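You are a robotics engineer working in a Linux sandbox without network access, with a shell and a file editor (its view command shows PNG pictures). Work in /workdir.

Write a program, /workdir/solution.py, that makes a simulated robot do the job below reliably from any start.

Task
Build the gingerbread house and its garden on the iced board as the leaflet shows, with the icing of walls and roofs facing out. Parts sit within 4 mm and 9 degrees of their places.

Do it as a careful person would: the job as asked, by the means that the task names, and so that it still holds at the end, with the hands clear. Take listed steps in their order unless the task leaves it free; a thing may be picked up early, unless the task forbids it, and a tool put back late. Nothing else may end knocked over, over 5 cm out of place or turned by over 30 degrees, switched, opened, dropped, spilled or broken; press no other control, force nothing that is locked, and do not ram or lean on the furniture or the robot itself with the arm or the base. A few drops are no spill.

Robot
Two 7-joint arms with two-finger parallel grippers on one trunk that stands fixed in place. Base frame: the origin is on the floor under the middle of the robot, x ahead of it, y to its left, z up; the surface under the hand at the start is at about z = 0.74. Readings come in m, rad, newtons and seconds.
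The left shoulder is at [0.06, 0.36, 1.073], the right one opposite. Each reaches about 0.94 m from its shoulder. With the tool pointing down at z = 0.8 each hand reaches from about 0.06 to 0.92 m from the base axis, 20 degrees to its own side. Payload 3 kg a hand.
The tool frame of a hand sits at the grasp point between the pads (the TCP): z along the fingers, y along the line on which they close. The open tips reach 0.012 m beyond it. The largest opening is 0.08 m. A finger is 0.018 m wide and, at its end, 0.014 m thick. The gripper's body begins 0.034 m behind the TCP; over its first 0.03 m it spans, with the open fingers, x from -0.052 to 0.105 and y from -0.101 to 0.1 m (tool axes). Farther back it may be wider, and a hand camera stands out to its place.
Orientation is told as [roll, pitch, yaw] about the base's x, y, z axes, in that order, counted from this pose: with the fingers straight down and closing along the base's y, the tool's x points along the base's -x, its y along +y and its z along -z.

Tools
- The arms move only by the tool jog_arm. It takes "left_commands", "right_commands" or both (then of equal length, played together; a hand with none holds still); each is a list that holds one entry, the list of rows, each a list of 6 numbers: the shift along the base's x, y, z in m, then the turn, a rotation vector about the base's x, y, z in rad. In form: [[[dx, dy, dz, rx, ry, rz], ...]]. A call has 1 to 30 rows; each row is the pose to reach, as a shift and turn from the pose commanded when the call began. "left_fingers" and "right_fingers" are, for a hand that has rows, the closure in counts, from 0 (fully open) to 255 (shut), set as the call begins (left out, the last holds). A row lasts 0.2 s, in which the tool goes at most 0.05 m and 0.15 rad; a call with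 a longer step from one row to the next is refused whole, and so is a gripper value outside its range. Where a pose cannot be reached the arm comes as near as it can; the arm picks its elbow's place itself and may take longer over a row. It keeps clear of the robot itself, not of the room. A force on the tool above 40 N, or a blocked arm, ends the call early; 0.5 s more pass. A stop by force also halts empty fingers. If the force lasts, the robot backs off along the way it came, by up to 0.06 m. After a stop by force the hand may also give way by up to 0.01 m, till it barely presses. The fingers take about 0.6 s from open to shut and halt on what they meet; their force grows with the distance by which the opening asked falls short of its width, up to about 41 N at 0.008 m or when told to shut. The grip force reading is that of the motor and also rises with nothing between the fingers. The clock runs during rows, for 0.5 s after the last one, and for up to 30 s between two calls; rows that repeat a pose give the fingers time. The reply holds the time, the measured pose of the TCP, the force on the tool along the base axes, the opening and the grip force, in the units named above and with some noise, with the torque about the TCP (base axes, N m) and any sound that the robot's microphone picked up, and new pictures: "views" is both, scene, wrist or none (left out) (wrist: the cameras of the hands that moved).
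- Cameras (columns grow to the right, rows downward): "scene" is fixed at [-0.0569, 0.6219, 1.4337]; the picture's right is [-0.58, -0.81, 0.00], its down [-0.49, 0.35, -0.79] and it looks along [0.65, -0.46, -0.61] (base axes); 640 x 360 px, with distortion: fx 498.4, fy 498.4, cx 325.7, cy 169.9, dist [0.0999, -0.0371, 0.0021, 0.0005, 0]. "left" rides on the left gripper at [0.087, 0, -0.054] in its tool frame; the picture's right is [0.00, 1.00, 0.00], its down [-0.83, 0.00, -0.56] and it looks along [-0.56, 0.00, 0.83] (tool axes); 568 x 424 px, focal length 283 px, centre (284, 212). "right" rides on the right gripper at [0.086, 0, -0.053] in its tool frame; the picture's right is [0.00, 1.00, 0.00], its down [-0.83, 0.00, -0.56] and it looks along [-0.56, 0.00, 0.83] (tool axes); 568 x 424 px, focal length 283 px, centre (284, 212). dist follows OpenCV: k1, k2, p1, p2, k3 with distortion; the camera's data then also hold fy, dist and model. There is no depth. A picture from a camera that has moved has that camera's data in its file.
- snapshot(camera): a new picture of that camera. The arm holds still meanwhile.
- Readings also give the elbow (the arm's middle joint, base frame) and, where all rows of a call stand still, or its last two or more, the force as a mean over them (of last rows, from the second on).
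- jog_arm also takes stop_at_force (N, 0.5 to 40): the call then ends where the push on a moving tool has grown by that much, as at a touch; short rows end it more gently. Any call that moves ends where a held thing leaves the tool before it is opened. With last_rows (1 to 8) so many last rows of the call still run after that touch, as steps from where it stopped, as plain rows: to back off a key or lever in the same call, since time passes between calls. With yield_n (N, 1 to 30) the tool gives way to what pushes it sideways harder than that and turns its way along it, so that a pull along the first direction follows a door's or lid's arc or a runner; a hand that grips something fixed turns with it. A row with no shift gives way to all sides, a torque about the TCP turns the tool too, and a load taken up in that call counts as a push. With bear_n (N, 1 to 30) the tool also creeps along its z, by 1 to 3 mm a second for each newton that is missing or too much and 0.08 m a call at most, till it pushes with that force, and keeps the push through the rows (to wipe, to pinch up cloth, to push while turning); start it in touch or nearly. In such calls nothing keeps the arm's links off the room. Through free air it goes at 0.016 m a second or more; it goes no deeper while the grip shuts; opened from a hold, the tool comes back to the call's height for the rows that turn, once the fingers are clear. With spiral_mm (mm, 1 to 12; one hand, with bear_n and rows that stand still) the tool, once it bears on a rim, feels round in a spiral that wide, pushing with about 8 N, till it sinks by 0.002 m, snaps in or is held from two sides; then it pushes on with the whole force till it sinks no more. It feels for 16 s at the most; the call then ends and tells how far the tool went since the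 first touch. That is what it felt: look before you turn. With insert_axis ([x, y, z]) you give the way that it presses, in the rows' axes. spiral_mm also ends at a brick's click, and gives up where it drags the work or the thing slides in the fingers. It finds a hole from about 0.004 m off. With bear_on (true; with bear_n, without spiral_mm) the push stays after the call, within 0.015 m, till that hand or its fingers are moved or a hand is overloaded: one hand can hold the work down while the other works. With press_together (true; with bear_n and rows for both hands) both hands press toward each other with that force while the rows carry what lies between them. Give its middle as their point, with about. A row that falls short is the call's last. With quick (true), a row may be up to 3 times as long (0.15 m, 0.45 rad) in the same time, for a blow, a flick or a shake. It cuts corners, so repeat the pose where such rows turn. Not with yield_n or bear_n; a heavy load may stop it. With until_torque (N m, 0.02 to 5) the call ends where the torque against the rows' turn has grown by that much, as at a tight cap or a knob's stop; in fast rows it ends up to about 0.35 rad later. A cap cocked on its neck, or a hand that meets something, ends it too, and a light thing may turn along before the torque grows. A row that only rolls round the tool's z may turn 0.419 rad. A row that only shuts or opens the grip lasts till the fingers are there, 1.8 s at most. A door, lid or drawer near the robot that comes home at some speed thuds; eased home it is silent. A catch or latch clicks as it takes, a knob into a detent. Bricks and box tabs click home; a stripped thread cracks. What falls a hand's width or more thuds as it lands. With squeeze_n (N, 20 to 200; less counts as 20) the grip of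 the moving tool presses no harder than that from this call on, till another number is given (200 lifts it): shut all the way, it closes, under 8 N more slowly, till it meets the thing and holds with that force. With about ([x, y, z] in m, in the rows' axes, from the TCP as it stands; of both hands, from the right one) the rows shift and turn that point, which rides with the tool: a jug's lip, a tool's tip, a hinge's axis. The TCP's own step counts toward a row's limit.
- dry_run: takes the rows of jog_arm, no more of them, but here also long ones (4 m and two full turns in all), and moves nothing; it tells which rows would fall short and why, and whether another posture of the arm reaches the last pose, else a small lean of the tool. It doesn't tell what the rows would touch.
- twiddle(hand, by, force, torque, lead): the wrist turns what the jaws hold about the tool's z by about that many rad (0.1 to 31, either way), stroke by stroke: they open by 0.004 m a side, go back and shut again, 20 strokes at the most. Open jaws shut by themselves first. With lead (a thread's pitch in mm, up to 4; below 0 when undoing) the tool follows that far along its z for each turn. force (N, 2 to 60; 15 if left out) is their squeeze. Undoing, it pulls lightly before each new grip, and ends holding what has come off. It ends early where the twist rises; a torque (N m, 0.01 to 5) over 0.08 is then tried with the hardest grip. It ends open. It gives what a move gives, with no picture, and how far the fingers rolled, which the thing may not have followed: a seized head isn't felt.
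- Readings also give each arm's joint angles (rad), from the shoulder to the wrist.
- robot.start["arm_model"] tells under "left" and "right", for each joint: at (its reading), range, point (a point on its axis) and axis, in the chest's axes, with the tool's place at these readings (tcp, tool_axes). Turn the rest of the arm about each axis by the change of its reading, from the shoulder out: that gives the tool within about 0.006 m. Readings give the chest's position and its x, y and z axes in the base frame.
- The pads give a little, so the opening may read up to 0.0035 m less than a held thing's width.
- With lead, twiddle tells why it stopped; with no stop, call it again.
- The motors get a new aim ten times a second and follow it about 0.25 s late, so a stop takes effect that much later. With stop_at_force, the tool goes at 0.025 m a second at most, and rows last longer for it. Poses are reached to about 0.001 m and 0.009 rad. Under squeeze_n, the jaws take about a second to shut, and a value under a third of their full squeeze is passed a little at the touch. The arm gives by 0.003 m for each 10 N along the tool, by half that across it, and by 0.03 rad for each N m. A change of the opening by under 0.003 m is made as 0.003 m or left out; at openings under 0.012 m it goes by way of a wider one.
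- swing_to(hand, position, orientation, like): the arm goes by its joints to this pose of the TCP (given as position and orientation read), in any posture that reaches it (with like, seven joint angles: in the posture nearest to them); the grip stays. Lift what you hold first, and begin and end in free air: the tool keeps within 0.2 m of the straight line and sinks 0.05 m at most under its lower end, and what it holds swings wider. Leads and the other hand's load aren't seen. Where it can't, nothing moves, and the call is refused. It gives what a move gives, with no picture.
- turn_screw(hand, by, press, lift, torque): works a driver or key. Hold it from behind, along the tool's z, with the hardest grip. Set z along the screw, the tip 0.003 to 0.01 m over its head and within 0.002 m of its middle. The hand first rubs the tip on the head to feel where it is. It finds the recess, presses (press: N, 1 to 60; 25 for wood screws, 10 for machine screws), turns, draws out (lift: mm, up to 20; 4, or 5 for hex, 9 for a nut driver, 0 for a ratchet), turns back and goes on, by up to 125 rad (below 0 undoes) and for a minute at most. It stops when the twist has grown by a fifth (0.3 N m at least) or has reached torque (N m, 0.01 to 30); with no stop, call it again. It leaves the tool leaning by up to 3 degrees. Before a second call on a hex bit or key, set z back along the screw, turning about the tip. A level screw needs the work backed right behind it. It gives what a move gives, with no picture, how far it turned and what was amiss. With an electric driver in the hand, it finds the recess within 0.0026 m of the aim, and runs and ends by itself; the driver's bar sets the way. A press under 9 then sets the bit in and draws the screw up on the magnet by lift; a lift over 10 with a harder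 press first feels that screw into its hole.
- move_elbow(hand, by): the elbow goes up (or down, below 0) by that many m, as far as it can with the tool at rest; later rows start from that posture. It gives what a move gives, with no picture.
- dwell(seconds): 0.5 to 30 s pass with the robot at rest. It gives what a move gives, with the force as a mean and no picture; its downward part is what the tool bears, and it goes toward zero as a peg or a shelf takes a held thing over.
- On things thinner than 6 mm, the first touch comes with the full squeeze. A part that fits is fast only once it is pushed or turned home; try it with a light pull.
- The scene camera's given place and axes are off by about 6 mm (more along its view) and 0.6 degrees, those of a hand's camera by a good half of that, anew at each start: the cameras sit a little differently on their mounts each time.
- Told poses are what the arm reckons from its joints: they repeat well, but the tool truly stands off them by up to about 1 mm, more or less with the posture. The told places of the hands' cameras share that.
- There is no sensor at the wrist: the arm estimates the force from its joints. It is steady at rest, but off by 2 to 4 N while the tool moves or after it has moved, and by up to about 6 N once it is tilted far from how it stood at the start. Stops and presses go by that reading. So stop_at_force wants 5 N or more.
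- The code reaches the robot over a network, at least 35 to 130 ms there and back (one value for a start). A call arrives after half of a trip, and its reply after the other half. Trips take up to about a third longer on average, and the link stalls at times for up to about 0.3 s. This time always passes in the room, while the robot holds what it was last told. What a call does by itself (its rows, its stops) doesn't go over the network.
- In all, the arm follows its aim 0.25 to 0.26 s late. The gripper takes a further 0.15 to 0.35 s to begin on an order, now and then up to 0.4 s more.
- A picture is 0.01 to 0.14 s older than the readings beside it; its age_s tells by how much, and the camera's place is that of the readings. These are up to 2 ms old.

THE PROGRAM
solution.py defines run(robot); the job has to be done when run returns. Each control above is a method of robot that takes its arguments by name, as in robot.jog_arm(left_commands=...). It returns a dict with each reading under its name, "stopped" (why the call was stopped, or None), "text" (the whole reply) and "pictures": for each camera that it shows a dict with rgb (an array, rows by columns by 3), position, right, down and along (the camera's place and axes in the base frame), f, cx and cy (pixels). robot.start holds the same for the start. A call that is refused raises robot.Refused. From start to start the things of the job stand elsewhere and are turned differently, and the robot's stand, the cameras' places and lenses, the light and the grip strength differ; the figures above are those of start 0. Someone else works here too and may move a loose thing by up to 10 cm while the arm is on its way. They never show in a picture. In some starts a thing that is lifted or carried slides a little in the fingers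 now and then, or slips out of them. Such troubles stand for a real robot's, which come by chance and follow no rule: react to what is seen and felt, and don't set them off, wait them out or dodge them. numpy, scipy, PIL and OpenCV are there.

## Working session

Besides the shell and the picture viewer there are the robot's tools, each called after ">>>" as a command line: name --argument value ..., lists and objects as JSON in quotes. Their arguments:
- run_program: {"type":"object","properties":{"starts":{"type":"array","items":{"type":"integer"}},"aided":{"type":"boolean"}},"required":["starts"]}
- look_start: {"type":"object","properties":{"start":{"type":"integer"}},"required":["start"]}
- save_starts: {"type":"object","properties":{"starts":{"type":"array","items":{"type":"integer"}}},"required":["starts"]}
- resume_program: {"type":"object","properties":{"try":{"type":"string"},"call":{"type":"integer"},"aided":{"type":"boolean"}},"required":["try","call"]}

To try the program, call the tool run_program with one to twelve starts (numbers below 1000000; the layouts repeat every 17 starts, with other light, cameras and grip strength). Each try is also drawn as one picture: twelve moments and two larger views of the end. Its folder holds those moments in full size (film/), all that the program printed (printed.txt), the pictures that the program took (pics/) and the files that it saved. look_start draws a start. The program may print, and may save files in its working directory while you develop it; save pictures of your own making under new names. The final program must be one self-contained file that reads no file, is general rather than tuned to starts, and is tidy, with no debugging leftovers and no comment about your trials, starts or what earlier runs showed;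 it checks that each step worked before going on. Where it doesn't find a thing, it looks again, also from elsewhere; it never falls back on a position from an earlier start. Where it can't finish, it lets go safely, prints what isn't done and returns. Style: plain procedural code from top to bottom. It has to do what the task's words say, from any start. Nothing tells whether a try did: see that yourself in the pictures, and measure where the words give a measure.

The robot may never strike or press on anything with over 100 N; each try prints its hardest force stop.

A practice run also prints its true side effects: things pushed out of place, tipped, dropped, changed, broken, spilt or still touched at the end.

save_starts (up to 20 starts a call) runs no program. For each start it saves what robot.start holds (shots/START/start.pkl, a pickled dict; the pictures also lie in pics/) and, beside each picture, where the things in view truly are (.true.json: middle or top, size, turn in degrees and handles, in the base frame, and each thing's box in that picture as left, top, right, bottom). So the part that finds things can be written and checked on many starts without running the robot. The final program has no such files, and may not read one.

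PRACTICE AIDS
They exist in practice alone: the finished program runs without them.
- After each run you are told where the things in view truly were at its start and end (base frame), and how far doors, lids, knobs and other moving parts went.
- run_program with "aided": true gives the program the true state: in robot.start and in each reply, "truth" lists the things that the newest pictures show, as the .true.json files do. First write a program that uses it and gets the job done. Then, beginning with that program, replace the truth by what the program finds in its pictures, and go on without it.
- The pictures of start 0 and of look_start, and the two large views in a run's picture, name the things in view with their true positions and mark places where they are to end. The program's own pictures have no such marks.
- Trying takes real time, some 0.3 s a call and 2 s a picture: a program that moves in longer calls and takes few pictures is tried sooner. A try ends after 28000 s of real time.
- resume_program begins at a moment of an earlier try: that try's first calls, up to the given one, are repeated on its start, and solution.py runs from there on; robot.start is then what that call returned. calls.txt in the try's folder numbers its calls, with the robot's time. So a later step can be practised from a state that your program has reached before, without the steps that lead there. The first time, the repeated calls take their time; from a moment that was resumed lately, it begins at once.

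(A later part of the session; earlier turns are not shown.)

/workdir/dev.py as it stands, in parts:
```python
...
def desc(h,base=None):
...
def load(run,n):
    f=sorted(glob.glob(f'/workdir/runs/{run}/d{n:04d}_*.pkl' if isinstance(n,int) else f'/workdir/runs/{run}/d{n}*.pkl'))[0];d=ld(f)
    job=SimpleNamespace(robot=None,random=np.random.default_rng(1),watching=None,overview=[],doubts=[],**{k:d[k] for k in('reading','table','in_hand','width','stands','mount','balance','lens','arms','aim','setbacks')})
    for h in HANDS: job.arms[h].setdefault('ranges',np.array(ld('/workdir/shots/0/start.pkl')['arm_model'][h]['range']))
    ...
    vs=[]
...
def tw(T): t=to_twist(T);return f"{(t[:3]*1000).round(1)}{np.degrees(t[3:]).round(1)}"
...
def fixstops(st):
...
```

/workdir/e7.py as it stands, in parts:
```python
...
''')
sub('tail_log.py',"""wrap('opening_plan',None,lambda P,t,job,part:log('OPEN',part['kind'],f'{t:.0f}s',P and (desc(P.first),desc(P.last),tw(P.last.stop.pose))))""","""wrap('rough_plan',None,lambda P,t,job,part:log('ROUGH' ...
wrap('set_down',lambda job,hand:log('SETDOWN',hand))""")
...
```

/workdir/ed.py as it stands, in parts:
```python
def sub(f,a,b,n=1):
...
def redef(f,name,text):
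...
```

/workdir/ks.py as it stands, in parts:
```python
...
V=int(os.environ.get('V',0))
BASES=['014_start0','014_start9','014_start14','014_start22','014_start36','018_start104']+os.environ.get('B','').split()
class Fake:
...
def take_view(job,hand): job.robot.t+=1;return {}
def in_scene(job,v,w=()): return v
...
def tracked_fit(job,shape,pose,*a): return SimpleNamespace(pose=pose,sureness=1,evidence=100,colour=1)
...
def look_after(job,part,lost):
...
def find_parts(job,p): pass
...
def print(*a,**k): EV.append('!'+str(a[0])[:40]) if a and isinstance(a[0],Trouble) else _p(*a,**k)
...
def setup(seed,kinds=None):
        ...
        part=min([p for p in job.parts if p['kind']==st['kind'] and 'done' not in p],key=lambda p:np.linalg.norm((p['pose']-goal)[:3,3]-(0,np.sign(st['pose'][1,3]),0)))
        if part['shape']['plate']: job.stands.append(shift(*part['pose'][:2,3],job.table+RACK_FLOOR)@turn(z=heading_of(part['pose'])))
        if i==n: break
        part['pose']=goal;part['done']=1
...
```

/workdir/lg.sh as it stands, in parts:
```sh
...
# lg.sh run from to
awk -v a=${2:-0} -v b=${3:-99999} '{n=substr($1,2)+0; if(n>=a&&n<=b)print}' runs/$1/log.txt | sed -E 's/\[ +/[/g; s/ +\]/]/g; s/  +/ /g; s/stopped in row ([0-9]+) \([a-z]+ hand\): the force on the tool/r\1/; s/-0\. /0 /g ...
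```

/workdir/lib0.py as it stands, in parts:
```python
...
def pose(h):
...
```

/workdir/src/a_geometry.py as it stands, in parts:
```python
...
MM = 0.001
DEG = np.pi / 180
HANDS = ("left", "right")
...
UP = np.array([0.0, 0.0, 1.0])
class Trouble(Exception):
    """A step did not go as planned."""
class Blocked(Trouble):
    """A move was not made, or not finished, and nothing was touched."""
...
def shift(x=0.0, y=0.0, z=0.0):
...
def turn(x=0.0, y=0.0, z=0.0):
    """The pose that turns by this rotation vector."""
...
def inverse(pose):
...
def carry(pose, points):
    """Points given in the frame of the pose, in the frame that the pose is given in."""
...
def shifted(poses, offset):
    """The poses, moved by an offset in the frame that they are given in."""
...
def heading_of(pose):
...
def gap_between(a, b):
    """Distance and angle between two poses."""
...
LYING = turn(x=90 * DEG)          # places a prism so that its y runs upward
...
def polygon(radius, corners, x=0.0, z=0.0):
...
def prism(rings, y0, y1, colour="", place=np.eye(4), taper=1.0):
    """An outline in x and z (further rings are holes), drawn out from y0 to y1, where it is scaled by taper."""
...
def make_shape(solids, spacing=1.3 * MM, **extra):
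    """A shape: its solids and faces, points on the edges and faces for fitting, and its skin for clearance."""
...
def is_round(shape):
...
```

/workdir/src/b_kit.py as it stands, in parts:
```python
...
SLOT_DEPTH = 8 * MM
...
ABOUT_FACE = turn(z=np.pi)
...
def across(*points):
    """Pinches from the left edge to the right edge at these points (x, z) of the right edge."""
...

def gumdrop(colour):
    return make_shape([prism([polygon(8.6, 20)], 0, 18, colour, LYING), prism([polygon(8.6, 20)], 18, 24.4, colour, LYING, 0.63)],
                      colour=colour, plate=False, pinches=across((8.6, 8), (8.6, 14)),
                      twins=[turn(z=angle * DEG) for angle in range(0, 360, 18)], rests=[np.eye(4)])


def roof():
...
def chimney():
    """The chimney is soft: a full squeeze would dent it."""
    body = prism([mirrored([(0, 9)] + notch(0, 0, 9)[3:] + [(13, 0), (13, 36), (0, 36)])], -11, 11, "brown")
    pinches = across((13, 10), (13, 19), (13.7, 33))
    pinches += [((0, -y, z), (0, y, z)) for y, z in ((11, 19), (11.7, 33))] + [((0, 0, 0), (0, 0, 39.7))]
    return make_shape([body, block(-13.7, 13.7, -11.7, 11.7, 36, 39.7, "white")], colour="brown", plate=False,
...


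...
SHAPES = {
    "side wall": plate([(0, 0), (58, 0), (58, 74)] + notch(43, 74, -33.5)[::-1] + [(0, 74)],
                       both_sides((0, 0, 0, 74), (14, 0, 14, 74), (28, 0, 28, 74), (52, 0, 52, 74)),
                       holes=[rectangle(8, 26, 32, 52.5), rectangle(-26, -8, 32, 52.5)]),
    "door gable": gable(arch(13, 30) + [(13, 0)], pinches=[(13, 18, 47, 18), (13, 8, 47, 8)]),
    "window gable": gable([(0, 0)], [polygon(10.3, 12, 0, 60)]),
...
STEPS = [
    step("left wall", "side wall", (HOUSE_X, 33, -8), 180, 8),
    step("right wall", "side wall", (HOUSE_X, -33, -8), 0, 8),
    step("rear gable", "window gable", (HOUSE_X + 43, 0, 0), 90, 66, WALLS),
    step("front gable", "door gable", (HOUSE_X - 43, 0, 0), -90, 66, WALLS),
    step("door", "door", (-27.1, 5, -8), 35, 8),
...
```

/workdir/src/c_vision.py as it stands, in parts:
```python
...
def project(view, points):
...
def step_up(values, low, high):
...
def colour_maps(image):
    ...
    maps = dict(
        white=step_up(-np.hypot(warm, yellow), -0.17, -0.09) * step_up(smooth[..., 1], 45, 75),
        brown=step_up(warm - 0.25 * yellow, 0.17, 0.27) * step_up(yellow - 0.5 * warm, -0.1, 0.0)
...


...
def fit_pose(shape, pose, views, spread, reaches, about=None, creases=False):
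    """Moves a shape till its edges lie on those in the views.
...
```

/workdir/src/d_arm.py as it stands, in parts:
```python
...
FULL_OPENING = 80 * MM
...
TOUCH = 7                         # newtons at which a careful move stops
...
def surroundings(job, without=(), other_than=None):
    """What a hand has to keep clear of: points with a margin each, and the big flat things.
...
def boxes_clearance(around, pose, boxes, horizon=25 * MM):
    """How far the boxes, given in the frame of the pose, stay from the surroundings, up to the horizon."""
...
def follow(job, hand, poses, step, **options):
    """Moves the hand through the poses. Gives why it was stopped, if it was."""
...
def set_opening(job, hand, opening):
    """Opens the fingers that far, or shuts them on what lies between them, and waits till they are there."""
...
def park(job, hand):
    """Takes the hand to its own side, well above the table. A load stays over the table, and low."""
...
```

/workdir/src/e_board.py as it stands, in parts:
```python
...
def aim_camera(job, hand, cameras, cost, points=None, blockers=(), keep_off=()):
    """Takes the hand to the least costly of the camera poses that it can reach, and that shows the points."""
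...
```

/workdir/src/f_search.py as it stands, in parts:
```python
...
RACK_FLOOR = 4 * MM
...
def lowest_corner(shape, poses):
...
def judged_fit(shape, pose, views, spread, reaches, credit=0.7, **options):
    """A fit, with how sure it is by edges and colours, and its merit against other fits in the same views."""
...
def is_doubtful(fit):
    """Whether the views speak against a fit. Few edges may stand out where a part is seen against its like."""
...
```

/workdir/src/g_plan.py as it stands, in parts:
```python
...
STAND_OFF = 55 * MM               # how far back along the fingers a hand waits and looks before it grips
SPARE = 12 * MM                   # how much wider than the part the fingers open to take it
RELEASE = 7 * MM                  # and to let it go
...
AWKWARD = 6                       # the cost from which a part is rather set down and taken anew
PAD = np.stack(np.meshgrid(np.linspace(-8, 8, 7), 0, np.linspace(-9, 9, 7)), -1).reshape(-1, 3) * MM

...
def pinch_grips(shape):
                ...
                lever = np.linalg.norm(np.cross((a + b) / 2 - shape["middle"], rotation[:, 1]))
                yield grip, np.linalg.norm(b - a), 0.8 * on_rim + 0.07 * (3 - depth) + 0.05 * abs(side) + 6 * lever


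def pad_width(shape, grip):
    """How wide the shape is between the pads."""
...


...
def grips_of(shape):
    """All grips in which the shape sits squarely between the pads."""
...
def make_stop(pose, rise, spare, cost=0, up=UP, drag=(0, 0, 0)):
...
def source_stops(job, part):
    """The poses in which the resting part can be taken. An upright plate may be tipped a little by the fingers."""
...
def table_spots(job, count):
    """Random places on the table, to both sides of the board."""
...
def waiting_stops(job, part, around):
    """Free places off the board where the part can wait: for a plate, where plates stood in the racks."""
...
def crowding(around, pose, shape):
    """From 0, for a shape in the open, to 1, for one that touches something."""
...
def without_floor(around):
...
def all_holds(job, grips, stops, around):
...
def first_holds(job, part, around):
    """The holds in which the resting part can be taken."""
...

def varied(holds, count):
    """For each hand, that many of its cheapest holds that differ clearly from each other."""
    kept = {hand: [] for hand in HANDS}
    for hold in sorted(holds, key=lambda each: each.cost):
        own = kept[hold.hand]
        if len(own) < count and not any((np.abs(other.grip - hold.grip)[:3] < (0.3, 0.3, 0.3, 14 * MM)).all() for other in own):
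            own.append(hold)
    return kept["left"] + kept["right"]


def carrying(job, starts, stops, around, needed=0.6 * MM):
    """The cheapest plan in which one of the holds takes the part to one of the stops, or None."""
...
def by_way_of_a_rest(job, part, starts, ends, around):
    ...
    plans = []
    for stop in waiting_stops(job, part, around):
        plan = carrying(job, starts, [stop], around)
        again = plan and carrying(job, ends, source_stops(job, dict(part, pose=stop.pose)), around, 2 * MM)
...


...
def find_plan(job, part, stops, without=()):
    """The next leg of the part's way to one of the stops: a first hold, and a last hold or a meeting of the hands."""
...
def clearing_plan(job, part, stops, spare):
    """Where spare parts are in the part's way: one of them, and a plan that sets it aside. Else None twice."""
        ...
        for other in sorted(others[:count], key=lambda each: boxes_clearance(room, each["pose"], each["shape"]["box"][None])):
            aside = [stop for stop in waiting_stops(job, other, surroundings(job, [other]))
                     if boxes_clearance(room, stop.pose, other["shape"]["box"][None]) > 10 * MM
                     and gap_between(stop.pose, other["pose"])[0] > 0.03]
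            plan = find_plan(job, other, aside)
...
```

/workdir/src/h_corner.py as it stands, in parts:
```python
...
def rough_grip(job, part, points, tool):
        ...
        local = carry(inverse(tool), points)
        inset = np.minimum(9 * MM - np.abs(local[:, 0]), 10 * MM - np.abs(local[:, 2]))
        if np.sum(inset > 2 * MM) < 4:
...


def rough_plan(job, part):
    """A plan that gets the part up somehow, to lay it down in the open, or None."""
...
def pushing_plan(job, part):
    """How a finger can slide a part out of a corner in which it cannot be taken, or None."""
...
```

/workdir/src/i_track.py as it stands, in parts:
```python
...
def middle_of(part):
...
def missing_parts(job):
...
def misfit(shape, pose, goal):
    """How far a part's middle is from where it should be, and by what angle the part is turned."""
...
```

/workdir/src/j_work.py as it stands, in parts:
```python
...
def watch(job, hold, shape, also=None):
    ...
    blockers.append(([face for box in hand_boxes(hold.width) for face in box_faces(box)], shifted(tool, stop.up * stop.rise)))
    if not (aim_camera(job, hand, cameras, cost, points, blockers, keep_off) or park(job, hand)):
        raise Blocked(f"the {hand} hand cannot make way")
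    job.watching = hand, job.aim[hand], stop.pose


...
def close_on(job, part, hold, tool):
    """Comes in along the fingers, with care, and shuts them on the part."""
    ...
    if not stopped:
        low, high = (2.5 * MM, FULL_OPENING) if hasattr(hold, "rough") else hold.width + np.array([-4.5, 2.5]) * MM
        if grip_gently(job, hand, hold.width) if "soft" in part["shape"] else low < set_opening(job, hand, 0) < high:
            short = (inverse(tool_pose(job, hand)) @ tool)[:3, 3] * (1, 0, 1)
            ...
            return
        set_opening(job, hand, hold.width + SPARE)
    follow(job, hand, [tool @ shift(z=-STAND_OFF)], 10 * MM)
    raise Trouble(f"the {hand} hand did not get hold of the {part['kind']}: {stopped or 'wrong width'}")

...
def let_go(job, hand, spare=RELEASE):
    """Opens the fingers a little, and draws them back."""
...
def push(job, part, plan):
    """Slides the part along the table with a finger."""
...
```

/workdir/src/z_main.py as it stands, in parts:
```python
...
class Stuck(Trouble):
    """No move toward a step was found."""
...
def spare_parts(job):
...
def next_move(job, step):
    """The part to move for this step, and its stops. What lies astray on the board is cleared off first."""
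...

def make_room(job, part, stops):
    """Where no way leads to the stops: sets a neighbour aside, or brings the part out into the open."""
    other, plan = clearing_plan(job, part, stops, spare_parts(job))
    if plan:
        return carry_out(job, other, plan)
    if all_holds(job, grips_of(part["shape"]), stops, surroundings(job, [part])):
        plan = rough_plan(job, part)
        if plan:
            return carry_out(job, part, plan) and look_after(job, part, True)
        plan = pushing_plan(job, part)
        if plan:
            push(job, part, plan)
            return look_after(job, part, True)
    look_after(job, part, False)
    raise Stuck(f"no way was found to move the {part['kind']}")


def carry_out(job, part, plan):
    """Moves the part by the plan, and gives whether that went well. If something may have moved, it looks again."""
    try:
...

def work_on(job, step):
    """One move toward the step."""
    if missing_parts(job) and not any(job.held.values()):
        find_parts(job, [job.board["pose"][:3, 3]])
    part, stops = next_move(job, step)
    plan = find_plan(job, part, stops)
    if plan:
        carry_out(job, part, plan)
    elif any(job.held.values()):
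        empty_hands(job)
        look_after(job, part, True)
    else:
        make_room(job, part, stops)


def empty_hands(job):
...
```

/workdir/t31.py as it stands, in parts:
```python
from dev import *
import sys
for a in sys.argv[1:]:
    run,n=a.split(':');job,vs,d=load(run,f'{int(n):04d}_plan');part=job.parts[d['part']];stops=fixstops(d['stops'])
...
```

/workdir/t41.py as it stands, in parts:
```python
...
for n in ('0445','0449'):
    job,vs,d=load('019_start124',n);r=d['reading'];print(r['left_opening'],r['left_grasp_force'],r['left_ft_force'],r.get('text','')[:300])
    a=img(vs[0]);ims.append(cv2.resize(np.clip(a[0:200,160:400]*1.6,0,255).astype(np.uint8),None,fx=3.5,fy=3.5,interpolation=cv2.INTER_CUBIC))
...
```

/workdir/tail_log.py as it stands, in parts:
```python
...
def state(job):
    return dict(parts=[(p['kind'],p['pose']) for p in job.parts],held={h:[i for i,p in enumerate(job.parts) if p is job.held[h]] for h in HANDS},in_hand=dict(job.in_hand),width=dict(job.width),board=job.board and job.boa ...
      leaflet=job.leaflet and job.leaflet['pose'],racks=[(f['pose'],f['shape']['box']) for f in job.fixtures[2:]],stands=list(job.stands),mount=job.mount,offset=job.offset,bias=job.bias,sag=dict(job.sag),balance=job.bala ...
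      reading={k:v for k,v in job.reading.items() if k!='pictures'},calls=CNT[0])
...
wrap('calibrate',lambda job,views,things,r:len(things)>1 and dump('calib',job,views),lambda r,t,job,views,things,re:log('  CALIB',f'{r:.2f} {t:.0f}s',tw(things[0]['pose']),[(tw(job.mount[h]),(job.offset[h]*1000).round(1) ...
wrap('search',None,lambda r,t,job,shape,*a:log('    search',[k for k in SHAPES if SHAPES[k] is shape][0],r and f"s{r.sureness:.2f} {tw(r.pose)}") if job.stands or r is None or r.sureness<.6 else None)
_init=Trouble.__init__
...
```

```bash
cd /workdir && export OMP_NUM_THREADS=1 OPENBLAS_NUM_THREADS=1; cat > t43.py <<'E'
from dev import *
import sys
job,vs,d=load(sys.argv[1],f'{int(sys.argv[2]):04d}_plan');part=job.parts[d['part']];stops=fixstops(d['stops'])
around=surroundings(job,[part]);grips=grips_of(part['shape'])
S=varied(first_holds(job,part,around),25);EA=all_holds(job,grips,stops,around);E=varied(EA,40)
for h in EA: print(desc(h))
for s in waiting_stops(job,part,around)[::2]:
    p=carrying(job,S,[s],around);src=source_stops(job,dict(part,pose=s.pose))
    print(s.pose[:3,3],p and desc(p.last),[(a:=carrying(job,EE,src,around,n)) and desc(a.last) for EE,n in((E,.002),(EA,.0006))])
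for f in job.fixtures[2:]: print(tw(f['pose']),f['shape']['box'][:,0])
E
python t43.py 019_start122 218; sed -n '/^def racks_under/,/^$/p;/^def is_racked/,/^$/p;/^def floor_height/,/^$/p;/^def standing_things/,/^$/p' src/*.py
```

```text
l w6 p[-7  0 45] z[ 0.58  0.41 -0.71] c1.5 g2.6 s0.0
l w6 p[-10   0  41] z[ 0.71  0.5  -0.5 ] c1.2 g6.5 s0.0
l w6 p[-6  0 38] z[ 0.71  0.5  -0.5 ] c0.9 g4.7 s0.0
l w6 p[ 7  0 45] z[ 0.58  0.41 -0.71] c2.5 g2.6 s1.0
l w6 p[10  0 41] z[ 0.71  0.5  -0.5 ] c2.2 g6.5 s1.0
l w6 p[ 6  0 38] z[ 0.71  0.5  -0.5 ] c1.9 g4.7 s1.0
[0.78  0.245 0.744] None [None, 'l w6 p[ 7  0 45] z[ 0.    0.71 -0.71] c2.8 g8.0 s0.0']
[0.78  0.257 0.744] None [None, 'l w6 p[ 7  0 45] z[ 0.    0.71 -0.71] c2.7 g8.0 s0.0']
[0.78  0.233 0.744] None [None, 'l w6 p[ 7  0 45] z[ 0.    0.71 -0.71] c2.8 g8.0 s0.0']
[ 0.78  -0.245  0.744] r w6 p[-3  0 38] z[ 0.    0.5  -0.87] c0.4 g8.0 s0.0 [None, None]
[ 0.78  -0.233  0.744] r w6 p[-3  0 38] z[ 0.    0.5  -0.87] c0.4 g8.0 s0.0 [None, None]
[ 0.78  -0.257  0.744] r w6 p[-3  0 38] z[ 0.    0.5  -0.87] c0.4 g8.0 s0.0 [None, None]
[ 0.855 -0.245  0.744] r w25 p[ 0  1 29] z[ 0.26  0.   -0.97] c2.2 g8.0 s0.0 [None, None]
[ 0.855 -0.233  0.744] r w25 p[ 0  1 29] z[ 0.26  0.   -0.97] c2.2 g8.0 s0.0 [None, None]
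[ 0.855 -0.257  0.744] r w25 p[ 0  1 29] z[ 0.26  0.   -0.97] c2.2 g8.0 s0.0 [None, None]
[0.859 0.245 0.744] None [None, None]
[0.858 0.257 0.744] None [None, None]
[0.859 0.233 0.744] None [None, 'l w6 p[-7  0 45] z[ 0.08 -0.71 -0.7 ] c2.5 g8.0 s0.6']
[ 855.  -244.9  740.5][  0.    0.  -89.9] [-0.07   0.171]
[855.3 245.  740.5][ -0.   -0.  -90.2] [-0.175  0.07 ]
[710.3 245.3 740.5][ -0.  -0. -90.] [-0.066  0.066]
[780.3 245.2 740.5][ -0.  -0. -90.] [-0.175  0.064]
[ 780.2 -245.2  740.5][  0.    0.  -89.9] [-0.064  0.171]
[ 711.9 -219.6  740.5][  0.   0. -90.] [-0.043  0.153]
[ 640.2 -410.   740.5][  0.    0.  -88.8] [-0.018  0.018]
def standing_things(job):
    return job.fixtures + resting_parts(job)

def floor_height(job, points):
    local = carry(inverse(job.board["pose"]), points)
    return job.table + BOARD_HEIGHT * (np.abs(local[..., :2]) < BOARD["box"][1, :2]).all(-1)

def is_racked(job, part):
    return (part["pose"] is not None and part["shape"]["plate"] and part["pose"][2, 2] > 0.95
            and 1.5 * MM < part["pose"][2, 3] - job.table < 8 * MM)

def racks_under(job, parts):
    """The racks: one runs under each row of upright plates that stand a little above the table."""
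    racked = [part for part in parts if is_racked(job, part)]
    racks = []
    for part in sorted(racked, key=lambda each: -each["shape"]["box"][1, 0]):
        pose = shift(*part["pose"][:2, 3], job.table) @ turn(z=heading_of(part["pose"]))
        row = [other for other in racked if (np.abs(carry(inverse(pose), other["pose"][:3, 3])[:2]) < (0.17, 0.01)).all()]
        if among(part, row):
            ends = np.concatenate([carry(inverse(pose) @ other["pose"], other["shape"]["corners"])[:, 0] for other in row])
            racks.append(dict(shape=rack_shape(ends.min() / MM - 6, ends.max() / MM + 6), pose=pose))
            racked = [other for other in racked if not among(other, row)]
    return racks
# ---------------------------------------------------------------------------------------------------
# Choosing grips. A grip is the tool's pose in the part's frame. A stop is a pose of the part in which
# it is taken up or let go. A hold is a hand with a grip, at a stop.
# ---------------------------------------------------------------------------------------------------
```

```bash
cd /workdir && export OMP_NUM_THREADS=1 OPENBLAS_NUM_THREADS=1; cat > t44.py <<'E'
from dev import *
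job,vs,d=load('019_start124','0608');v=vs[1];p=[p for p in job.parts if p['kind']=='chimney'][0]
print(job.balance)
for q in ((0,0,.0397),(0,.008,.0397),(0,0.011,.02),(0.013,0,.02),(-0.013,0,.02)):
    u=project(v,carry(p['pose'],np.array([q])))[0].round().astype(int);print(q,v['image'][u[1]-2:u[1]+3,u[0]-2:u[0]+3].mean((0,1)),{k:int(m[u[1],u[0]]) for k,m in v['maps'].items()})
w=in_scene(job,v,[p]);f=judged_fit(p['shape'],p['pose'],[w],np.repeat([.00025,.003],3),(2.5,2,2),creases=True);print(f.sureness,f.colour,fit_pose(p['shape'],p['pose'],[w],np.repeat([.00025,.003],3),(2.5,2,2),creases=True)[1:])
print(v['image'][10:30,200:300].mean((0,1)),v['image'][300:330,100:150].mean((0,1)))
E
python t44.py; sed -n '/^def gain_at/,/^def judged_fit/p' src/f_search.py; grep -n "stands" src/*.py | cut -c1-150; grep -h "PLAN chimney" -A3 runs/019*/log.txt | grep "opening\|PLAN" | cut -c1-110 | grep -B1 opening
```

```text
{'left': array([1.011, 1.   , 0.981]), 'right': array([0.966, 1.   , 1.006])}
(0, 0, 0.0397) [49.666 49.72  47.138] {'white': 40, 'brown': 0, 'green': 0, 'red': 0, 'yellow': 0}
(0, 0.008, 0.0397) [51.018 51.84  49.191] {'white': 59, 'brown': 0, 'green': 0, 'red': 0, 'yellow': 0}
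(0, 0.011, 0.02) [54.648 55.24  51.687] {'white': 86, 'brown': 0, 'green': 0, 'red': 0, 'yellow': 0}
(0.013, 0, 0.02) [51.559 30.4   14.572] {'white': 0, 'brown': 255, 'green': 0, 'red': 0, 'yellow': 0}
(-0.013, 0, 0.02) [48.276 48.88  45.528] {'white': 39, 'brown': 0, 'green': 0, 'red': 0, 'yellow': 0}
0.0 0.0 (np.float64(0.48175182481751827), np.int64(132))
[66.788 74.633 68.266] [116.305 115.525 112.949]
def gain_at(view, colour, index, credit=0.2):
    """For these pixels: 1 where they have the colour, but only credit if a known thing accounts for it, else -1."""
    if colour not in view["gains"]:
        view["gains"][colour] = (cv2.morphologyEx(view["maps"][colour], cv2.MORPH_CLOSE, np.ones((5, 5), np.uint8)) & 254
                                 | explained(view, colour))
    code = view["gains"][colour][index]
    return np.where(code & 1, 1 + credit, 2) * (code / 255) - 1


def surface_sample(shape, count):
    area = np.cumsum(shape["surface"][:, 6])
    picks = np.searchsorted(area, (np.arange(count) * 0.618034 % 1) * area[-1])
    return shape["surface"][picks], shape["surface_colours"][picks]


def colour_score(shape, poses, views, count, credit=0.2):
    """For each pose: how much of the shape lies on its own colours, and how much of it is in sight at all."""
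    surface, colours = surface_sample(shape, count)
    points = placed_points(poses, surface[:, :3])
    score, seen = np.zeros((2, len(poses)))
    for view in views:
        to_eye = np.einsum("nji,nj->ni", poses[:, :3, :3], view["camera"][:3, 3] - poses[:, :3, 3]) - shape["middle"]
        index, visible = pixel_index(view, points)
        weight = np.maximum(unit(to_eye) @ surface[:, 3:6].T, 0) * visible
        for colour in set(colours):
            own = colours == colour
            score += np.sum(weight[:, own] * gain_at(view, colour, (index[0][:, own], index[1][:, own]), credit), 1)
        seen += weight.sum(1)
    return score / count, seen / count


def best_views(views, point, count):
    """Those of the views that show the point from nearest."""
    cloud = point + 0.02 * np.vstack([np.eye(3), -np.eye(3)[:2], np.zeros((1, 3))])
    worth = [pixel_index(view, cloud)[1].mean() / np.linalg.norm(view["camera"][:3, 3] - point) for view in views]
    return [views[k] for k in np.argsort(worth)[::-1][:count] if worth[k] > 0] or views[:1]


def floor_height(job, points):
    local = carry(inverse(job.board["pose"]), points)
    return job.table + BOARD_HEIGHT * (np.abs(local[..., :2]) < BOARD["box"][1, :2]).all(-1)


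def colour_cloud(job, colour, views, middle, span):
    """Points in a box on the table that have the colour in the views, with nothing known to account for it."""
    points = job.random.uniform(-1, 1, (int(5e5 * span[0] * span[1] * 4) + 30000, 3))
    points = np.c_[middle[:2] + points[:, :2] * span[:2], job.table + 3 * MM + points[:, 2] ** 2 * span[2]]
    score, seen = np.zeros((2, len(points)))
    for view in views:
        index, visible = pixel_index(view, points.astype(np.float32))
        score += gain_at(view, colour, index) * visible
        seen += visible
    return points[(score > 0.3 * seen) & (score > 1.1)]


def lowest_corner(shape, poses):
    return (poses[:, 2, :3] @ shape["corners"].T).min(1) + poses[:, 2, 3]


def scatter(job, shape, cloud, count):
    """Random poses with their middles in the cloud. Most of them rest on a side, the others lean."""
    random = job.random
    poses = RESTS[random.choice(6, count, p=[0.4, 0.22, 0.22, 0.05, 0.05, 0.06])]
    leaning = random.random(count) < 0.3
    lean = Rotation.from_rotvec(random.normal(0, 0.5, (count, 3)) * leaning[:, None])
    poses[:, :3, :3] = (Rotation.from_euler("z", random.uniform(0, 2 * np.pi, (count, 1))) * lean).as_matrix() @ poses[:, :3, :3]
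    middles = cloud[random.integers(len(cloud), size=count)]
    poses[:, :3, 3] = middles - poses[:, :3, :3] @ shape["middle"]
    above = lowest_corner(shape, poses) - floor_height(job, middles)
    poses[:, 2, 3] -= np.where(random.random(count) < 0.75, above, np.minimum(above, 0))
    return poses


def climb(job, shape, poses, views):
    """Lets each of the poses drift to a better colour score nearby."""
    random, count, brood = job.random, len(poses), 12
    for scale in np.geomspace(1, 0.15, 14):
        steps = random.normal(0, scale, (count, brood, 6)) * np.repeat([7 * MM, 0.2], 3)
        steps[:, ::2, 2:5] = 0
        steps[:, 0] = 0
        tries = np.repeat(poses, brood, 0) @ shift(*shape["middle"])
        tries[:, :3, :3] = Rotation.from_rotvec(steps[..., 3:].reshape(-1, 3)).as_matrix() @ tries[:, :3, :3]
        tries = shifted(tries, steps[..., :3].reshape(-1, 3)) @ shift(*-shape["middle"])
        tries[:, 2, 3] += np.maximum(job.table - lowest_corner(shape, tries), 0)
        scores = colour_score(shape, tries, views, 90)[0].reshape(count, brood)
        poses = tries[np.arange(count) * brood + scores.argmax(1)]
    return poses, scores.max(1)


def distinct(shape, poses, scores, count, apart):
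    """The best of the poses that put the shape's box in different places."""
    marks = placed_points(poses, np.array([shape["middle"], *[shape["middle"] + axis for axis in np.diag(shape["box"][1] - shape["middle"])]]))
    marks[:, 1:] = np.abs(marks[:, 1:] - marks[:, :1])
    order, kept = np.argsort(-scores)[:40 * count], []
    while len(order) and len(kept) < count:
        kept.append(order[0])
        order = order[np.abs(marks[order] - marks[order[0]]).max((1, 2)) > apart]
    return poses[kept]


def judged_fit(shape, pose, views, spread, reaches, credit=0.7, **options):
src/a_geometry.py:231:    """An even spread of points on a face, each with the face's normal and the area that it stands for."""
src/b_kit.py:107:LEAFLET_BOUND = shift(0.13, 0, -BOARD_HEIGHT) @ LEAFLET_LEAN    # the leaflet stands no nearer to the board than this
src/e_board.py:122:    A camera sits off on its mount, an arm stands off its told poses, and it does so a little more in each view."""
src/g_plan.py:131:        poses = [stand @ shift(x=along * MM) @ facing for stand in job.stands for along in (0, -12, 12)
src/j_work.py:109:        job.stands.append(shift(*part["pose"][:2, 3], job.table + RACK_FLOOR) @ turn(z=heading_of(part["pose"])))
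src/z_main.py:19:                          board=None, leaflet=None, fixtures=[], stands=[], overview=[], doubts=[], watching=None,
[554 1025s] PLAN chimney 0s l w27 p[ 0  7 31] z[ 0.4  -0.3  -0.87] c3.0 g1.5 s0.0 > l w27 p[ 0  7 31] z[ 0.87 
[568 1058s]   opening 0.0273 F [-2.4, 3.0, 1.4]
--
[1104 2444s] PLAN chimney 0s l w27 p[ 0 -1 30] z[ 0.5   0.03 -0.87] c0.5 g8.0 s0.0 > l w27 p[ 0 -1 30] z[ 0.5 
[1114 2466s]   opening 0.0267 F [-2.7, -0.8, -0.4]
[421 738s] PLAN chimney 1s l w27 p[ 0  0 30] z[ 0.  0. -1.] c0.8 g6.3 s0.6 > l w27 p[ 0  0 30] z[ 0. -0. -1.] 
[432 759s]   opening 0.0249 F [-0.8, 0.2, 0.8]
--
[590 1008s] PLAN chimney 1s l w23 p[ 0  0 30] z[ 0.  0. -1.] c0.1 g7.5 s0.0 > l w23 p[ 0  0 30] z[ 0.  0. -1.]
[602 1028s]   opening 0.0211 F [-3.0, -1.6, -0.4]
[400 758s] PLAN chimney 1s l w26 p[ 0  0 16] z[ 0. -0. -1.] c0.1 g5.5 s0.0 > l w26 p[ 0  0 16] z[ 0.  0. -1.] 
[409 774s]   opening 0.0252 F [-2.0, -0.2, 3.3]
[340 637s] PLAN chimney 1s l w27 p[ 0 -4 39] z[ 0.26 -0.01 -0.97] c1.7 g2.7 s0.0 > l w27 p[ 0 -4 39] z[ 0.26  
[351 660s]   opening 0.0269 F [0.0, -1.7, 0.4]
```

```bash
cd /workdir && grep -h -B1 "left the tool" runs/019*/log.txt runs/018*/log.txt runs/014*/log.txt | grep -v "^--" | sed -E 's/\[ +/[/g; s/ +\]/]/g; s/  +/ /g; s/\(.*comman//' | cut -c1-100 | paste - - ; for s in 121 122 124 126 128 134; do echo $s $(grep -c "held.*MOVED" runs/019_start$s/log.txt) $(grep "held.*MOVED" runs/019_start$s/log.txt | sed -E 's/.*ch \[([^]]*)\].*/\1/' | awk '{d=sqrt($1*$1+$2*$2+$3*$3); if(d>1.6) printf "%.1f ",d}'); done
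```

```text
[322 586s] opening 0.0196 F [-0.6, 0.6, 5.0]	[323 586s] STOP left stopped in row 7  F [0.4, 0.1, 0.7] at [0.489, -0.2022, 0.7875]
[485 865s] SETDOWN left	[487 865s] STOP left stopped in row 2  F [-1.6, 0.8, 0.8] at [0.8917, 0.4002, 0.8422]
[665 1224s] opening 0.0348 F [-1.4, -0.2, 2.2]	[668 1226s] STOP left stopped in row 13 (left hand): the held thing left the tool; the comma F [-2.1
[635 1153s] opening 0.0156 F [-0.1, -0.8, 0.2]	[638 1155s] STOP left stopped in row 6  F [0.5, -0.8, -0.6] at [0.6311, 0.4295, 0.809]
[683 1250s] opening 0.0156 F [-0.1, 0.5, 0.5]	[686 1252s] STOP left stopped in row 6  F [-1.0, -0.4, -0.1] at [0.5965, 0.3653, 0.8137]
[1325 2683s] SETDOWN left	[1327 2683s] STOP left stopped in row 6  F [0.6, 0.8, -1.1] at [0.6201, 0.4114, 0.7859]
[1550 3188s] SETDOWN left	[1552 3188s] STOP left stopped in row 26 (left hand): the held thing left the tool; the comma F [0.0
[229 485s] opening 0.0059 F [1.2, -2.9, 0.1]	[236 497s] STOP left stopped in row 12 (left hand): the held thing left the tool; the comma F [1.1, 
121 15 3.9 3.3 4.6 1.9 2.4 1.8 2.0 2.0
122 14 1.7 2.5 2.6 1.6 3.1 2.4
124 16 10.7 10.7 1.8 4.4 1.9 2.0 2.2 3.9 2.3 5.1
126 22 6.0 2.0 4.6 3.3 3.8 2.2 7.4 2.7 6.0 1.7 2.0 8.6 9.4 2.4 3.4 1.9 3.8
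128 12 2.5 1.7 2.2 4.2
134 12 1.9 1.7 1.9 2.2 2.9 5.3 2.4
```

```bash
cd /workdir && export OMP_NUM_THREADS=1 OPENBLAS_NUM_THREADS=1; cat ed.py; grep -n "RACK_FLOOR\|^RESTS\|^SURE\|^LIKELY" src/*.py | cut -c1-160; sed -n '/^def refit/,/^def racks_under/p' src/f_search.py
```

```text
def sub(f,a,b,n=1):
    f=f if '.' in f else __import__('glob').glob(f'/workdir/src/{f}_*.py')[0]
    s=open(f).read();assert s.count(a)>=1,(f,a);assert n==0 or s.count(a)==1,('many',f,a);open(f,'w').write(s.replace(a,b))
def redef(f,name,text):
    import re
    f=f if '.' in f else __import__('glob').glob(f'/workdir/src/{f}_*.py')[0]
    s=open(f).read();m=re.search(r'^def '+name+r'\(.*?(?=^\S|\Z)',s,re.S|re.M) 
    i=s.index('def '+name+'(') if s.startswith('def '+name+'(') else s.index('\ndef '+name+'(')+1
    m=re.search(r'\n\n\n(?=\S)|\Z',s[i:]);j=i+m.start()
    rest=s[j:] if text.strip() else s[j:].lstrip('\n')
    open(f,'w').write((s[:i]+text.strip('\n')+rest).rstrip('\n')+'\n')
src/f_search.py:6:RESTS = np.array([np.eye(4), turn(x=90 * DEG), turn(x=-90 * DEG), turn(y=90 * DEG), turn(y=-90 * DEG), turn(x=np.pi)])
src/f_search.py:7:RACK_FLOOR = 4 * MM
src/f_search.py:8:SURE, LIKELY = 0.55, 0.38         # shares of a part's edges that have to be seen
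src/f_search.py:173:    floors = job.table + np.array([0, BOARD_HEIGHT - SLOT_DEPTH, BOARD_HEIGHT] + [RACK_FLOOR] * shape["plate"])
src/j_work.py:109:        job.stands.append(shift(*part["pose"][:2, 3], job.table + RACK_FLOOR) @ turn(z=heading_of(part["pose"])))
def refit(job, shape, pose, views, without=()):
    """Fits a resting part from a rough pose. A fit counts for little where the part has no room, or is barely in sight."""
    fit = judged_fit(shape, pose, views, np.repeat([6 * MM, 0.12], 3), (7, 7, 5, 4, 3, 2, 2, 2), credit=0.2)
    trust = (1 - 0.8 * step_up(intrusion(job, shape, fit.pose, without), 0.02, 0.1)) * step_up(fit.evidence, 10, 70)
    fit.sureness, fit.merit = fit.sureness * trust, fit.merit * trust
    return fit


def icing_forward(shape, pose, views):
    """Evidence that a plate's icing lies on its -y face (above 0) or on its other face (below 0)."""
    solid = shape["solids"][0]
    grid = np.stack(np.meshgrid(*[np.arange(solid["low"][k], solid["high"][k], 1.3 * MM) for k in range(3)]), -1)[0]
    grid = grid[outline_distance(solid, grid) < -2.5 * MM]
    evidence = 0
    for view in views:
        to_eye = unit(carry(inverse(pose), view["camera"][:3, 3]) - shape["middle"])
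        index, visible = pixel_index(view, carry(pose, grid * (1, -np.sign(to_eye[1]), 1)))
        if visible.sum() > 50 and abs(to_eye[1]) > 0.3:
            blue = view["image"][index][visible, 2] + 8
            iced = np.mean(blue > 1.8 * np.median(blue))
            evidence -= to_eye[1] * visible.mean() * np.clip(iced / 0.03 - 1, -1, 1)
    return evidence


def search(job, shape, views, middle, span):
    """The best fit of the shape in a box on the table, or None if its colour is not there."""
    cloud = colour_cloud(job, shape["colour"], views, middle, span)
    if len(cloud) < 2:
        return None
    poses = scatter(job, shape, cloud, int(np.clip(12 * len(cloud), 3000, 16000)))
    poses = distinct(shape, poses, colour_score(shape, poses, views, 36)[0], 50, 12 * MM)
    poses = distinct(shape, *climb(job, shape, poses, views), 6, 8 * MM)
    fits = [refit(job, shape, pose, best_views(views, carry(pose, shape["middle"]), 6)) for pose in poses]
    best = max(fits, key=lambda fit: fit.sureness * fit.merit)
    centre = shift(*shape["middle"])
    flipped = climb(job, shape, np.array([best.pose @ centre @ flip @ inverse(centre) for flip in FLIPS]), best.views)[0]
    return max([best] + [refit(job, shape, pose, best.views) for pose in (best.pose, *flipped)], key=lambda fit: fit.merit)


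def likeliest_part(job, part, fit):
    """Among the missing parts that look alike, the one that fits best where this one was found, with its fit."""
    best = part, fit
    for rival in job.parts:
        shape = rival["shape"]
        if (rival["pose"] is None and shape is not part["shape"] and shape["colour"] == part["shape"]["colour"]
                and 0.7 < shape["radius"] / part["shape"]["radius"] < 1.45):
            starts = np.array([fit.pose, fit.pose @ shift(*part["shape"]["middle"] - shape["middle"])])
            for start in (fit.pose, *climb(job, shape, starts, fit.views)[0]):
                other = refit(job, shape, start, fit.views)
                if other.merit > best[1].merit:
                    best = rival, other
    return best


def search_missing(job, views, middle, span, needed):
    """Looks for the parts without a pose, the large ones first. Gives the places of finds that were not sure enough."""
    hints, seen = [], None
    for part in sorted(job.parts, key=lambda each: -each["shape"]["surface"][:, 6].sum()):
        while part["pose"] is None:
            seen = seen or [in_scene(job, view) for view in views]
            fit = search(job, part["shape"], seen, middle, span)
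            if fit is None or fit.sureness < needed:
                hints += [carry(fit.pose, part["shape"]["middle"])] if fit and fit.sureness > 0.1 else []
                break
            found, fit = likeliest_part(job, part, fit)
            turned = found["shape"]["plate"] and icing_forward(found["shape"], fit.pose, seen) < 0
            found["pose"] = settled(job, found["shape"], fit.pose) @ turn(z=np.pi * turned)
            seen = None
    return hints


def is_racked(job, part):
    return (part["pose"] is not None and part["shape"]["plate"] and part["pose"][2, 2] > 0.95
            and 1.5 * MM < part["pose"][2, 3] - job.table < 8 * MM)


def racks_under(job, parts):
```

```bash
cd /workdir && export OMP_NUM_THREADS=1 OPENBLAS_NUM_THREADS=1; cat > e9.py <<'E'
from ed import *
# pads
sub('g','PAD = np.stack(np.meshgrid(np.linspace(-8, 8, 7), 0, np.linspace(-9, 9, 7)), -1).reshape(-1, 3) * MM',
 'PAD = np.stack(np.meshgrid(np.linspace(-8, 8, 7), 0, np.linspace(-5, 10, 7)), -1).reshape(-1, 3) * MM')
redef('g','pad_width','''def pad_inset(points):
    """How far points in the tool's frame lie inside the outline of the pads."""
    return np.minimum(9 * MM - np.abs(points[:, 0]), 8.25 * MM - np.abs(points[:, 2] - 2.5 * MM))


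def pad_width(shape, grip):
    """How wide the shape is between the pads."""
    local = carry(inverse(grip), shape["skin"])
    return np.ptp(local[pad_inset(local) > 0, 1])
''')
sub('h','inset = np.minimum(9 * MM - np.abs(local[:, 0]), 10 * MM - np.abs(local[:, 2]))','inset = pad_inset(local)')
sub('b','''    """The chimney is soft: a full squeeze would dent it."""''','''    """The chimney is soft: a full squeeze would dent it. No pinch brings the cap's rim onto a pad's rear edge."""''')
sub('b','(13, 19), (13.7, 33))','(13, 19), (13.7, 36.5))')
sub('b','((11, 19), (11.7, 33))','((11, 19), (11.7, 36.5))')
redef('b','gumdrop','''def gumdrop(colour):
    ring = [polygon(8.6, 20)]
    return make_shape([prism(ring, 0, 18, colour, LYING), prism(ring, 18, 24.4, colour, LYING, 0.63)],
                      colour=colour, plate=False, pinches=across((8.6, 8), (8.6, 14), (8.6, 18)),
                      twins=[turn(z=angle * DEG) for angle in range(0, 360, 18)], rests=[np.eye(4)])
''')
sub('g','''                yield grip, np.linalg.norm(b - a), 0.8 * on_rim + 0.07 * (3 - depth) + 0.05 * abs(side) + 6 * lever''',
'''                cost = 0.8 * on_rim + 0.07 * (3 - depth) + 0.05 * abs(side) + (60 if is_round(shape) else 6) * lever
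                yield grip, np.linalg.norm(b - a), cost''')
sub('c','white=step_up(-np.hypot(warm, yellow), -0.17, -0.09) * step_up(smooth[..., 1], 45, 75),',
 'white=step_up(-np.hypot(warm, yellow), -0.17, -0.09) * np.interp(smooth[..., 1], (25, 45, 75), (0, 0.55, 1)),')
# waiting places
redef('g','waiting_stops','''def half_foot(shape):
    return shape["corners"][shape["corners"][:, 2] < 8 * MM, 0].max()


def groove_stops(shape, grooves, around, cost):
    """Free places where a plate can stand in a groove. A groove is a pose on its floor, and its ends along x."""
    foot, poses = half_foot(shape), []
    for pose, (low, high) in grooves:
        count = np.ceil((high - low - 2 * foot) / 0.03 - 0.01).astype(int) + 1 if high - low > 2 * foot - 0.1 * MM else 0
        poses += [pose @ shift(x=along) @ facing for along in np.linspace(low + foot, high - foot, count)
                  for facing in (np.eye(4), ABOUT_FACE)]
    body = shape["box"][None] + ((0, 0, 10 * MM), (0, 0, 0))
    return [make_stop(pose, SLOT_DEPTH, RELEASE, cost) for pose in poses
            if boxes_clearance(without_floor(around), pose, body) > 1.5 * MM]


def slot_stops(job, part, around):
    """The board's free slots in which a plate can stand for a moment, within reach of both hands."""
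    slots = [(job.board["pose"] @ step["pose"], half_foot(SHAPES[step["kind"]]) * np.array([-1, 1]))
             for step in STEPS if SHAPES[step["kind"]]["plate"] and not step["rests_on"]]
    return groove_stops(part["shape"], slots, around, 2) if part["shape"]["plate"] else []


def waiting_stops(job, part, around):
    """Free places off the board where the part can wait: in the racks for a plate, else on the table."""
    shape = part["shape"]
    if shape["plate"]:
        racks = [(rack["pose"] @ shift(z=RACK_FLOOR), rack["shape"]["box"][:, 0] + (5 * MM, -5 * MM))
                 for rack in job.fixtures[2:]]
        return groove_stops(shape, racks, around, 0)
    rest = shape["rests"][0] @ shift(*-shape["middle"])
    poses = np.array([shift(*spot) @ turn(z=job.random.uniform(-np.pi, np.pi)) @ rest for spot in table_spots(job, 120)])
    poses[:, 2, 3] += job.table - lowest_corner(shape, poses)
    costs = [crowding(around, pose, shape) for pose in poses]
    falls = (0, 2.5 * MM) if is_round(shape) else (0,)
    return [make_stop(shifted(poses[k], fall * UP), 0, RELEASE, costs[k] + 400 * fall)
            for k in np.argsort(costs)[:40] if costs[k] < 0.75 for fall in falls]


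def other_stops(job, part):
    """The places where the part can wait, but for the one where it is."""
    return [stop for stop in waiting_stops(job, part, surroundings(job, [part]))
            if (np.array(gap_between(stop.pose, part["pose"])) > (0.03, 0.5)).any()]
''')
sub('g','    for stop in waiting_stops(job, part, around):\n        plan = carrying','    for stop in waiting_stops(job, part, around) + slot_stops(job, part, around):\n        plan = carrying')
sub('g','''            aside = [stop for stop in waiting_stops(job, other, surroundings(job, [other]))
                     if boxes_clearance(room, stop.pose, other["shape"]["box"][None]) > 10 * MM
                     and gap_between(stop.pose, other["pose"])[0] > 0.03]''','''            aside = [stop for stop in other_stops(job, other)
                     if boxes_clearance(room, stop.pose, other["shape"]["box"][None]) > 10 * MM]''')
redef('g','varied','''def varied(holds, count):
    """For each hand, that many of its cheapest holds. Those that differ clearly from cheaper ones come first."""
    kept = []
    for hand in HANDS:
        unlike, alike = [], []
        for hold in sorted((hold for hold in holds if hold.hand == hand), key=lambda each: each.cost):
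            twin = any((np.abs(other.grip - hold.grip)[:3] < (0.3, 0.3, 0.3, 14 * MM)).all() for other in unlike[:count])
            (alike if twin else unlike).append(hold)
        kept += (unlike + alike)[:count]
    return kept
''')
sub('z',', stands=[]','')
redef('j','take','''def seen_change(job, part, hand):
    """How the resting part truly lies against its known pose, as the hand sees it from close by.

    If the view speaks against that pose, it is trouble. But not for a second time, when a look all round has found
    the part there again."""
    shape, views = part["shape"], [in_scene(job, take_view(job, hand), [part])]
    spread = np.array([2 * MM, 2 * MM, 0.5 * MM, 0.015, 0.015, 0.03])
    fit = tracked_fit(job, shape, part["pose"], views, spread, shift(*middle_of(part)), 6)
    if is_doubtful(fit) or misfit(shape, fit.pose, part["pose"])[0] > 5 * MM:
        if np.linalg.norm(part.get("doubted", 0) - middle_of(part)) < 2 * MM:
            return np.eye(4)
        part["doubted"] = middle_of(part)
        raise Trouble(f"the {part['kind']} is not seen where it was")
    change = fit.pose @ inverse(part["pose"])
    return shift(*carry(change, middle_of(part)) - middle_of(part)) if is_round(shape) else change


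def take(job, part, hold):
    """Looks at the resting part, grips it and lifts it."""
    hand, stop = hold.hand, hold.stop
    change = seen_change(job, part, hand)
    part["pose"] = change @ part["pose"]
    close_on(job, part, hold, change @ stop.pose @ hold.grip)
    stopped = follow(job, hand, [shifted(job.aim[hand], stop.lift)], 5 * MM, stop_at_force=2 * TOUCH)
    if stopped:
        let_go(job, hand)
        raise Trouble(f"the {part['kind']} is stuck: {stopped}")
''')
sub('j','''        low, high = (2.5 * MM, FULL_OPENING) if hasattr(hold, "rough") else hold.width + np.array([-4.5, 2.5]) * MM
''','''        low, high = (0, FULL_OPENING) if hasattr(hold, "rough") else hold.width + np.array([-7.5, 2.5]) * MM
        low = max(low, 2.5 * MM)
''')
sub('j','''        set_opening(job, hand, hold.width + SPARE)
    follow(job, hand, [tool @ shift(z=-STAND_OFF)], 10 * MM)
    raise Trouble(f"the {hand} hand did not get hold of the {part['kind']}: {stopped or 'wrong width'}")''','''        stopped = f"the fingers shut to {job.reading[hand + '_opening'] / MM:.0f} mm"
        set_opening(job, hand, hold.width + SPARE)
    follow(job, hand, [tool @ shift(z=-STAND_OFF)], 10 * MM)
    raise Trouble(f"the {hand} hand did not get hold of the {part['kind']}: {stopped}")''')
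sub('j','''    if not (aim_camera(job, hand, cameras, cost, points, blockers, keep_off) or park(job, hand)):
        raise Blocked(f"the {hand} hand cannot make way")
    job.watching = hand, job.aim[hand], stop.pose
''','''    job.watching = aim_camera(job, hand, cameras, cost, points, blockers, keep_off) and (hand, job.aim[hand], stop.pose)
    if not (job.watching or park(job, hand)):
        raise Blocked(f"the {hand} hand cannot make way")
''')
redef('z','make_room','''def make_room(job, part, stops):
    """Where no way leads to the stops: sets a neighbour aside, or brings the part out to a better place."""
    other, plan = clearing_plan(job, part, stops, spare_parts(job))
    if plan:
        return carry_out(job, other, plan)
    if all_holds(job, grips_of(part["shape"]), stops, surroundings(job, [part])):
        plan = find_plan(job, part, other_stops(job, part))
        if plan:
            return carry_out(job, part, plan)
        plan = rough_plan(job, part)
        if plan:
            return carry_out(job, part, plan) and look_after(job, part, True)
        plan = pushing_plan(job, part)
        if plan:
            push(job, part, plan)
            return look_after(job, part, True)
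    look_after(job, part, False)
    raise Stuck(f"no way was found to move the {part['kind']}")
''')
redef('z','work_on','''def work_on(job, step):
    """One move toward the step."""
    holding = any(job.held.values())
    if missing_parts(job) and not holding:
        find_parts(job, [job.board["pose"][:3, 3]])
    part, stops = next_move(job, step)
    plan = find_plan(job, part, stops) or holding and find_plan(job, part, other_stops(job, part))
    if plan:
        carry_out(job, part, plan)
    elif holding:
        empty_hands(job)
        look_after(job, part, True)
    else:
        make_room(job, part, stops)
''')
sub('tail_log.py',',stands=list(job.stands)','')
sub('tail_log.py','if job.stands or r is None','if job.fixtures[2:] and not job.overview or r is None')
sub('dev.py',"'width','stands',","'width',")
sub('ks.py',"        if part['shape']['plate']: job.stands.append(shift(*part['pose'][:2,3],job.table+RACK_FLOOR)@turn(z=heading_of(part['pose'])))\n","")
sub('ks.py',"'018_start104']","'018_start104','019_start122','019_start126','019_start124','019_start134']")
E
python e9.py && python build.py && python lint.py && python t31.py 019_start122:218 019_start122:272 019_start134:717 019_start134:801 019_start124:558; grep -n "RACK_FLOOR =" src/*
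```

```text
2640 lines
unused globals {'run'}
long [908, 976, 1350, 1376, 1399, 1810, 1882, 1919, 1973, 1997, 2044, 2071, 2228, 2248]
019_start122:218 door ('r w25 p[ 0 -1 29] z[-0.26 -0.01 -0.97] c0.9 g8.0 s0.0', 'r w25 p[ 0 -1 29] z[-0.26 -0.   -0.97] c2.9 g8.0 s2.0', array([0.63 , 0.093, 0.754])) 6
019_start122:272 None None 46
019_start134:717 None None 6
019_start134:801 None None 6
019_start124:558 None None 65
src/f_search.py:7:RACK_FLOOR = 4 * MM
```

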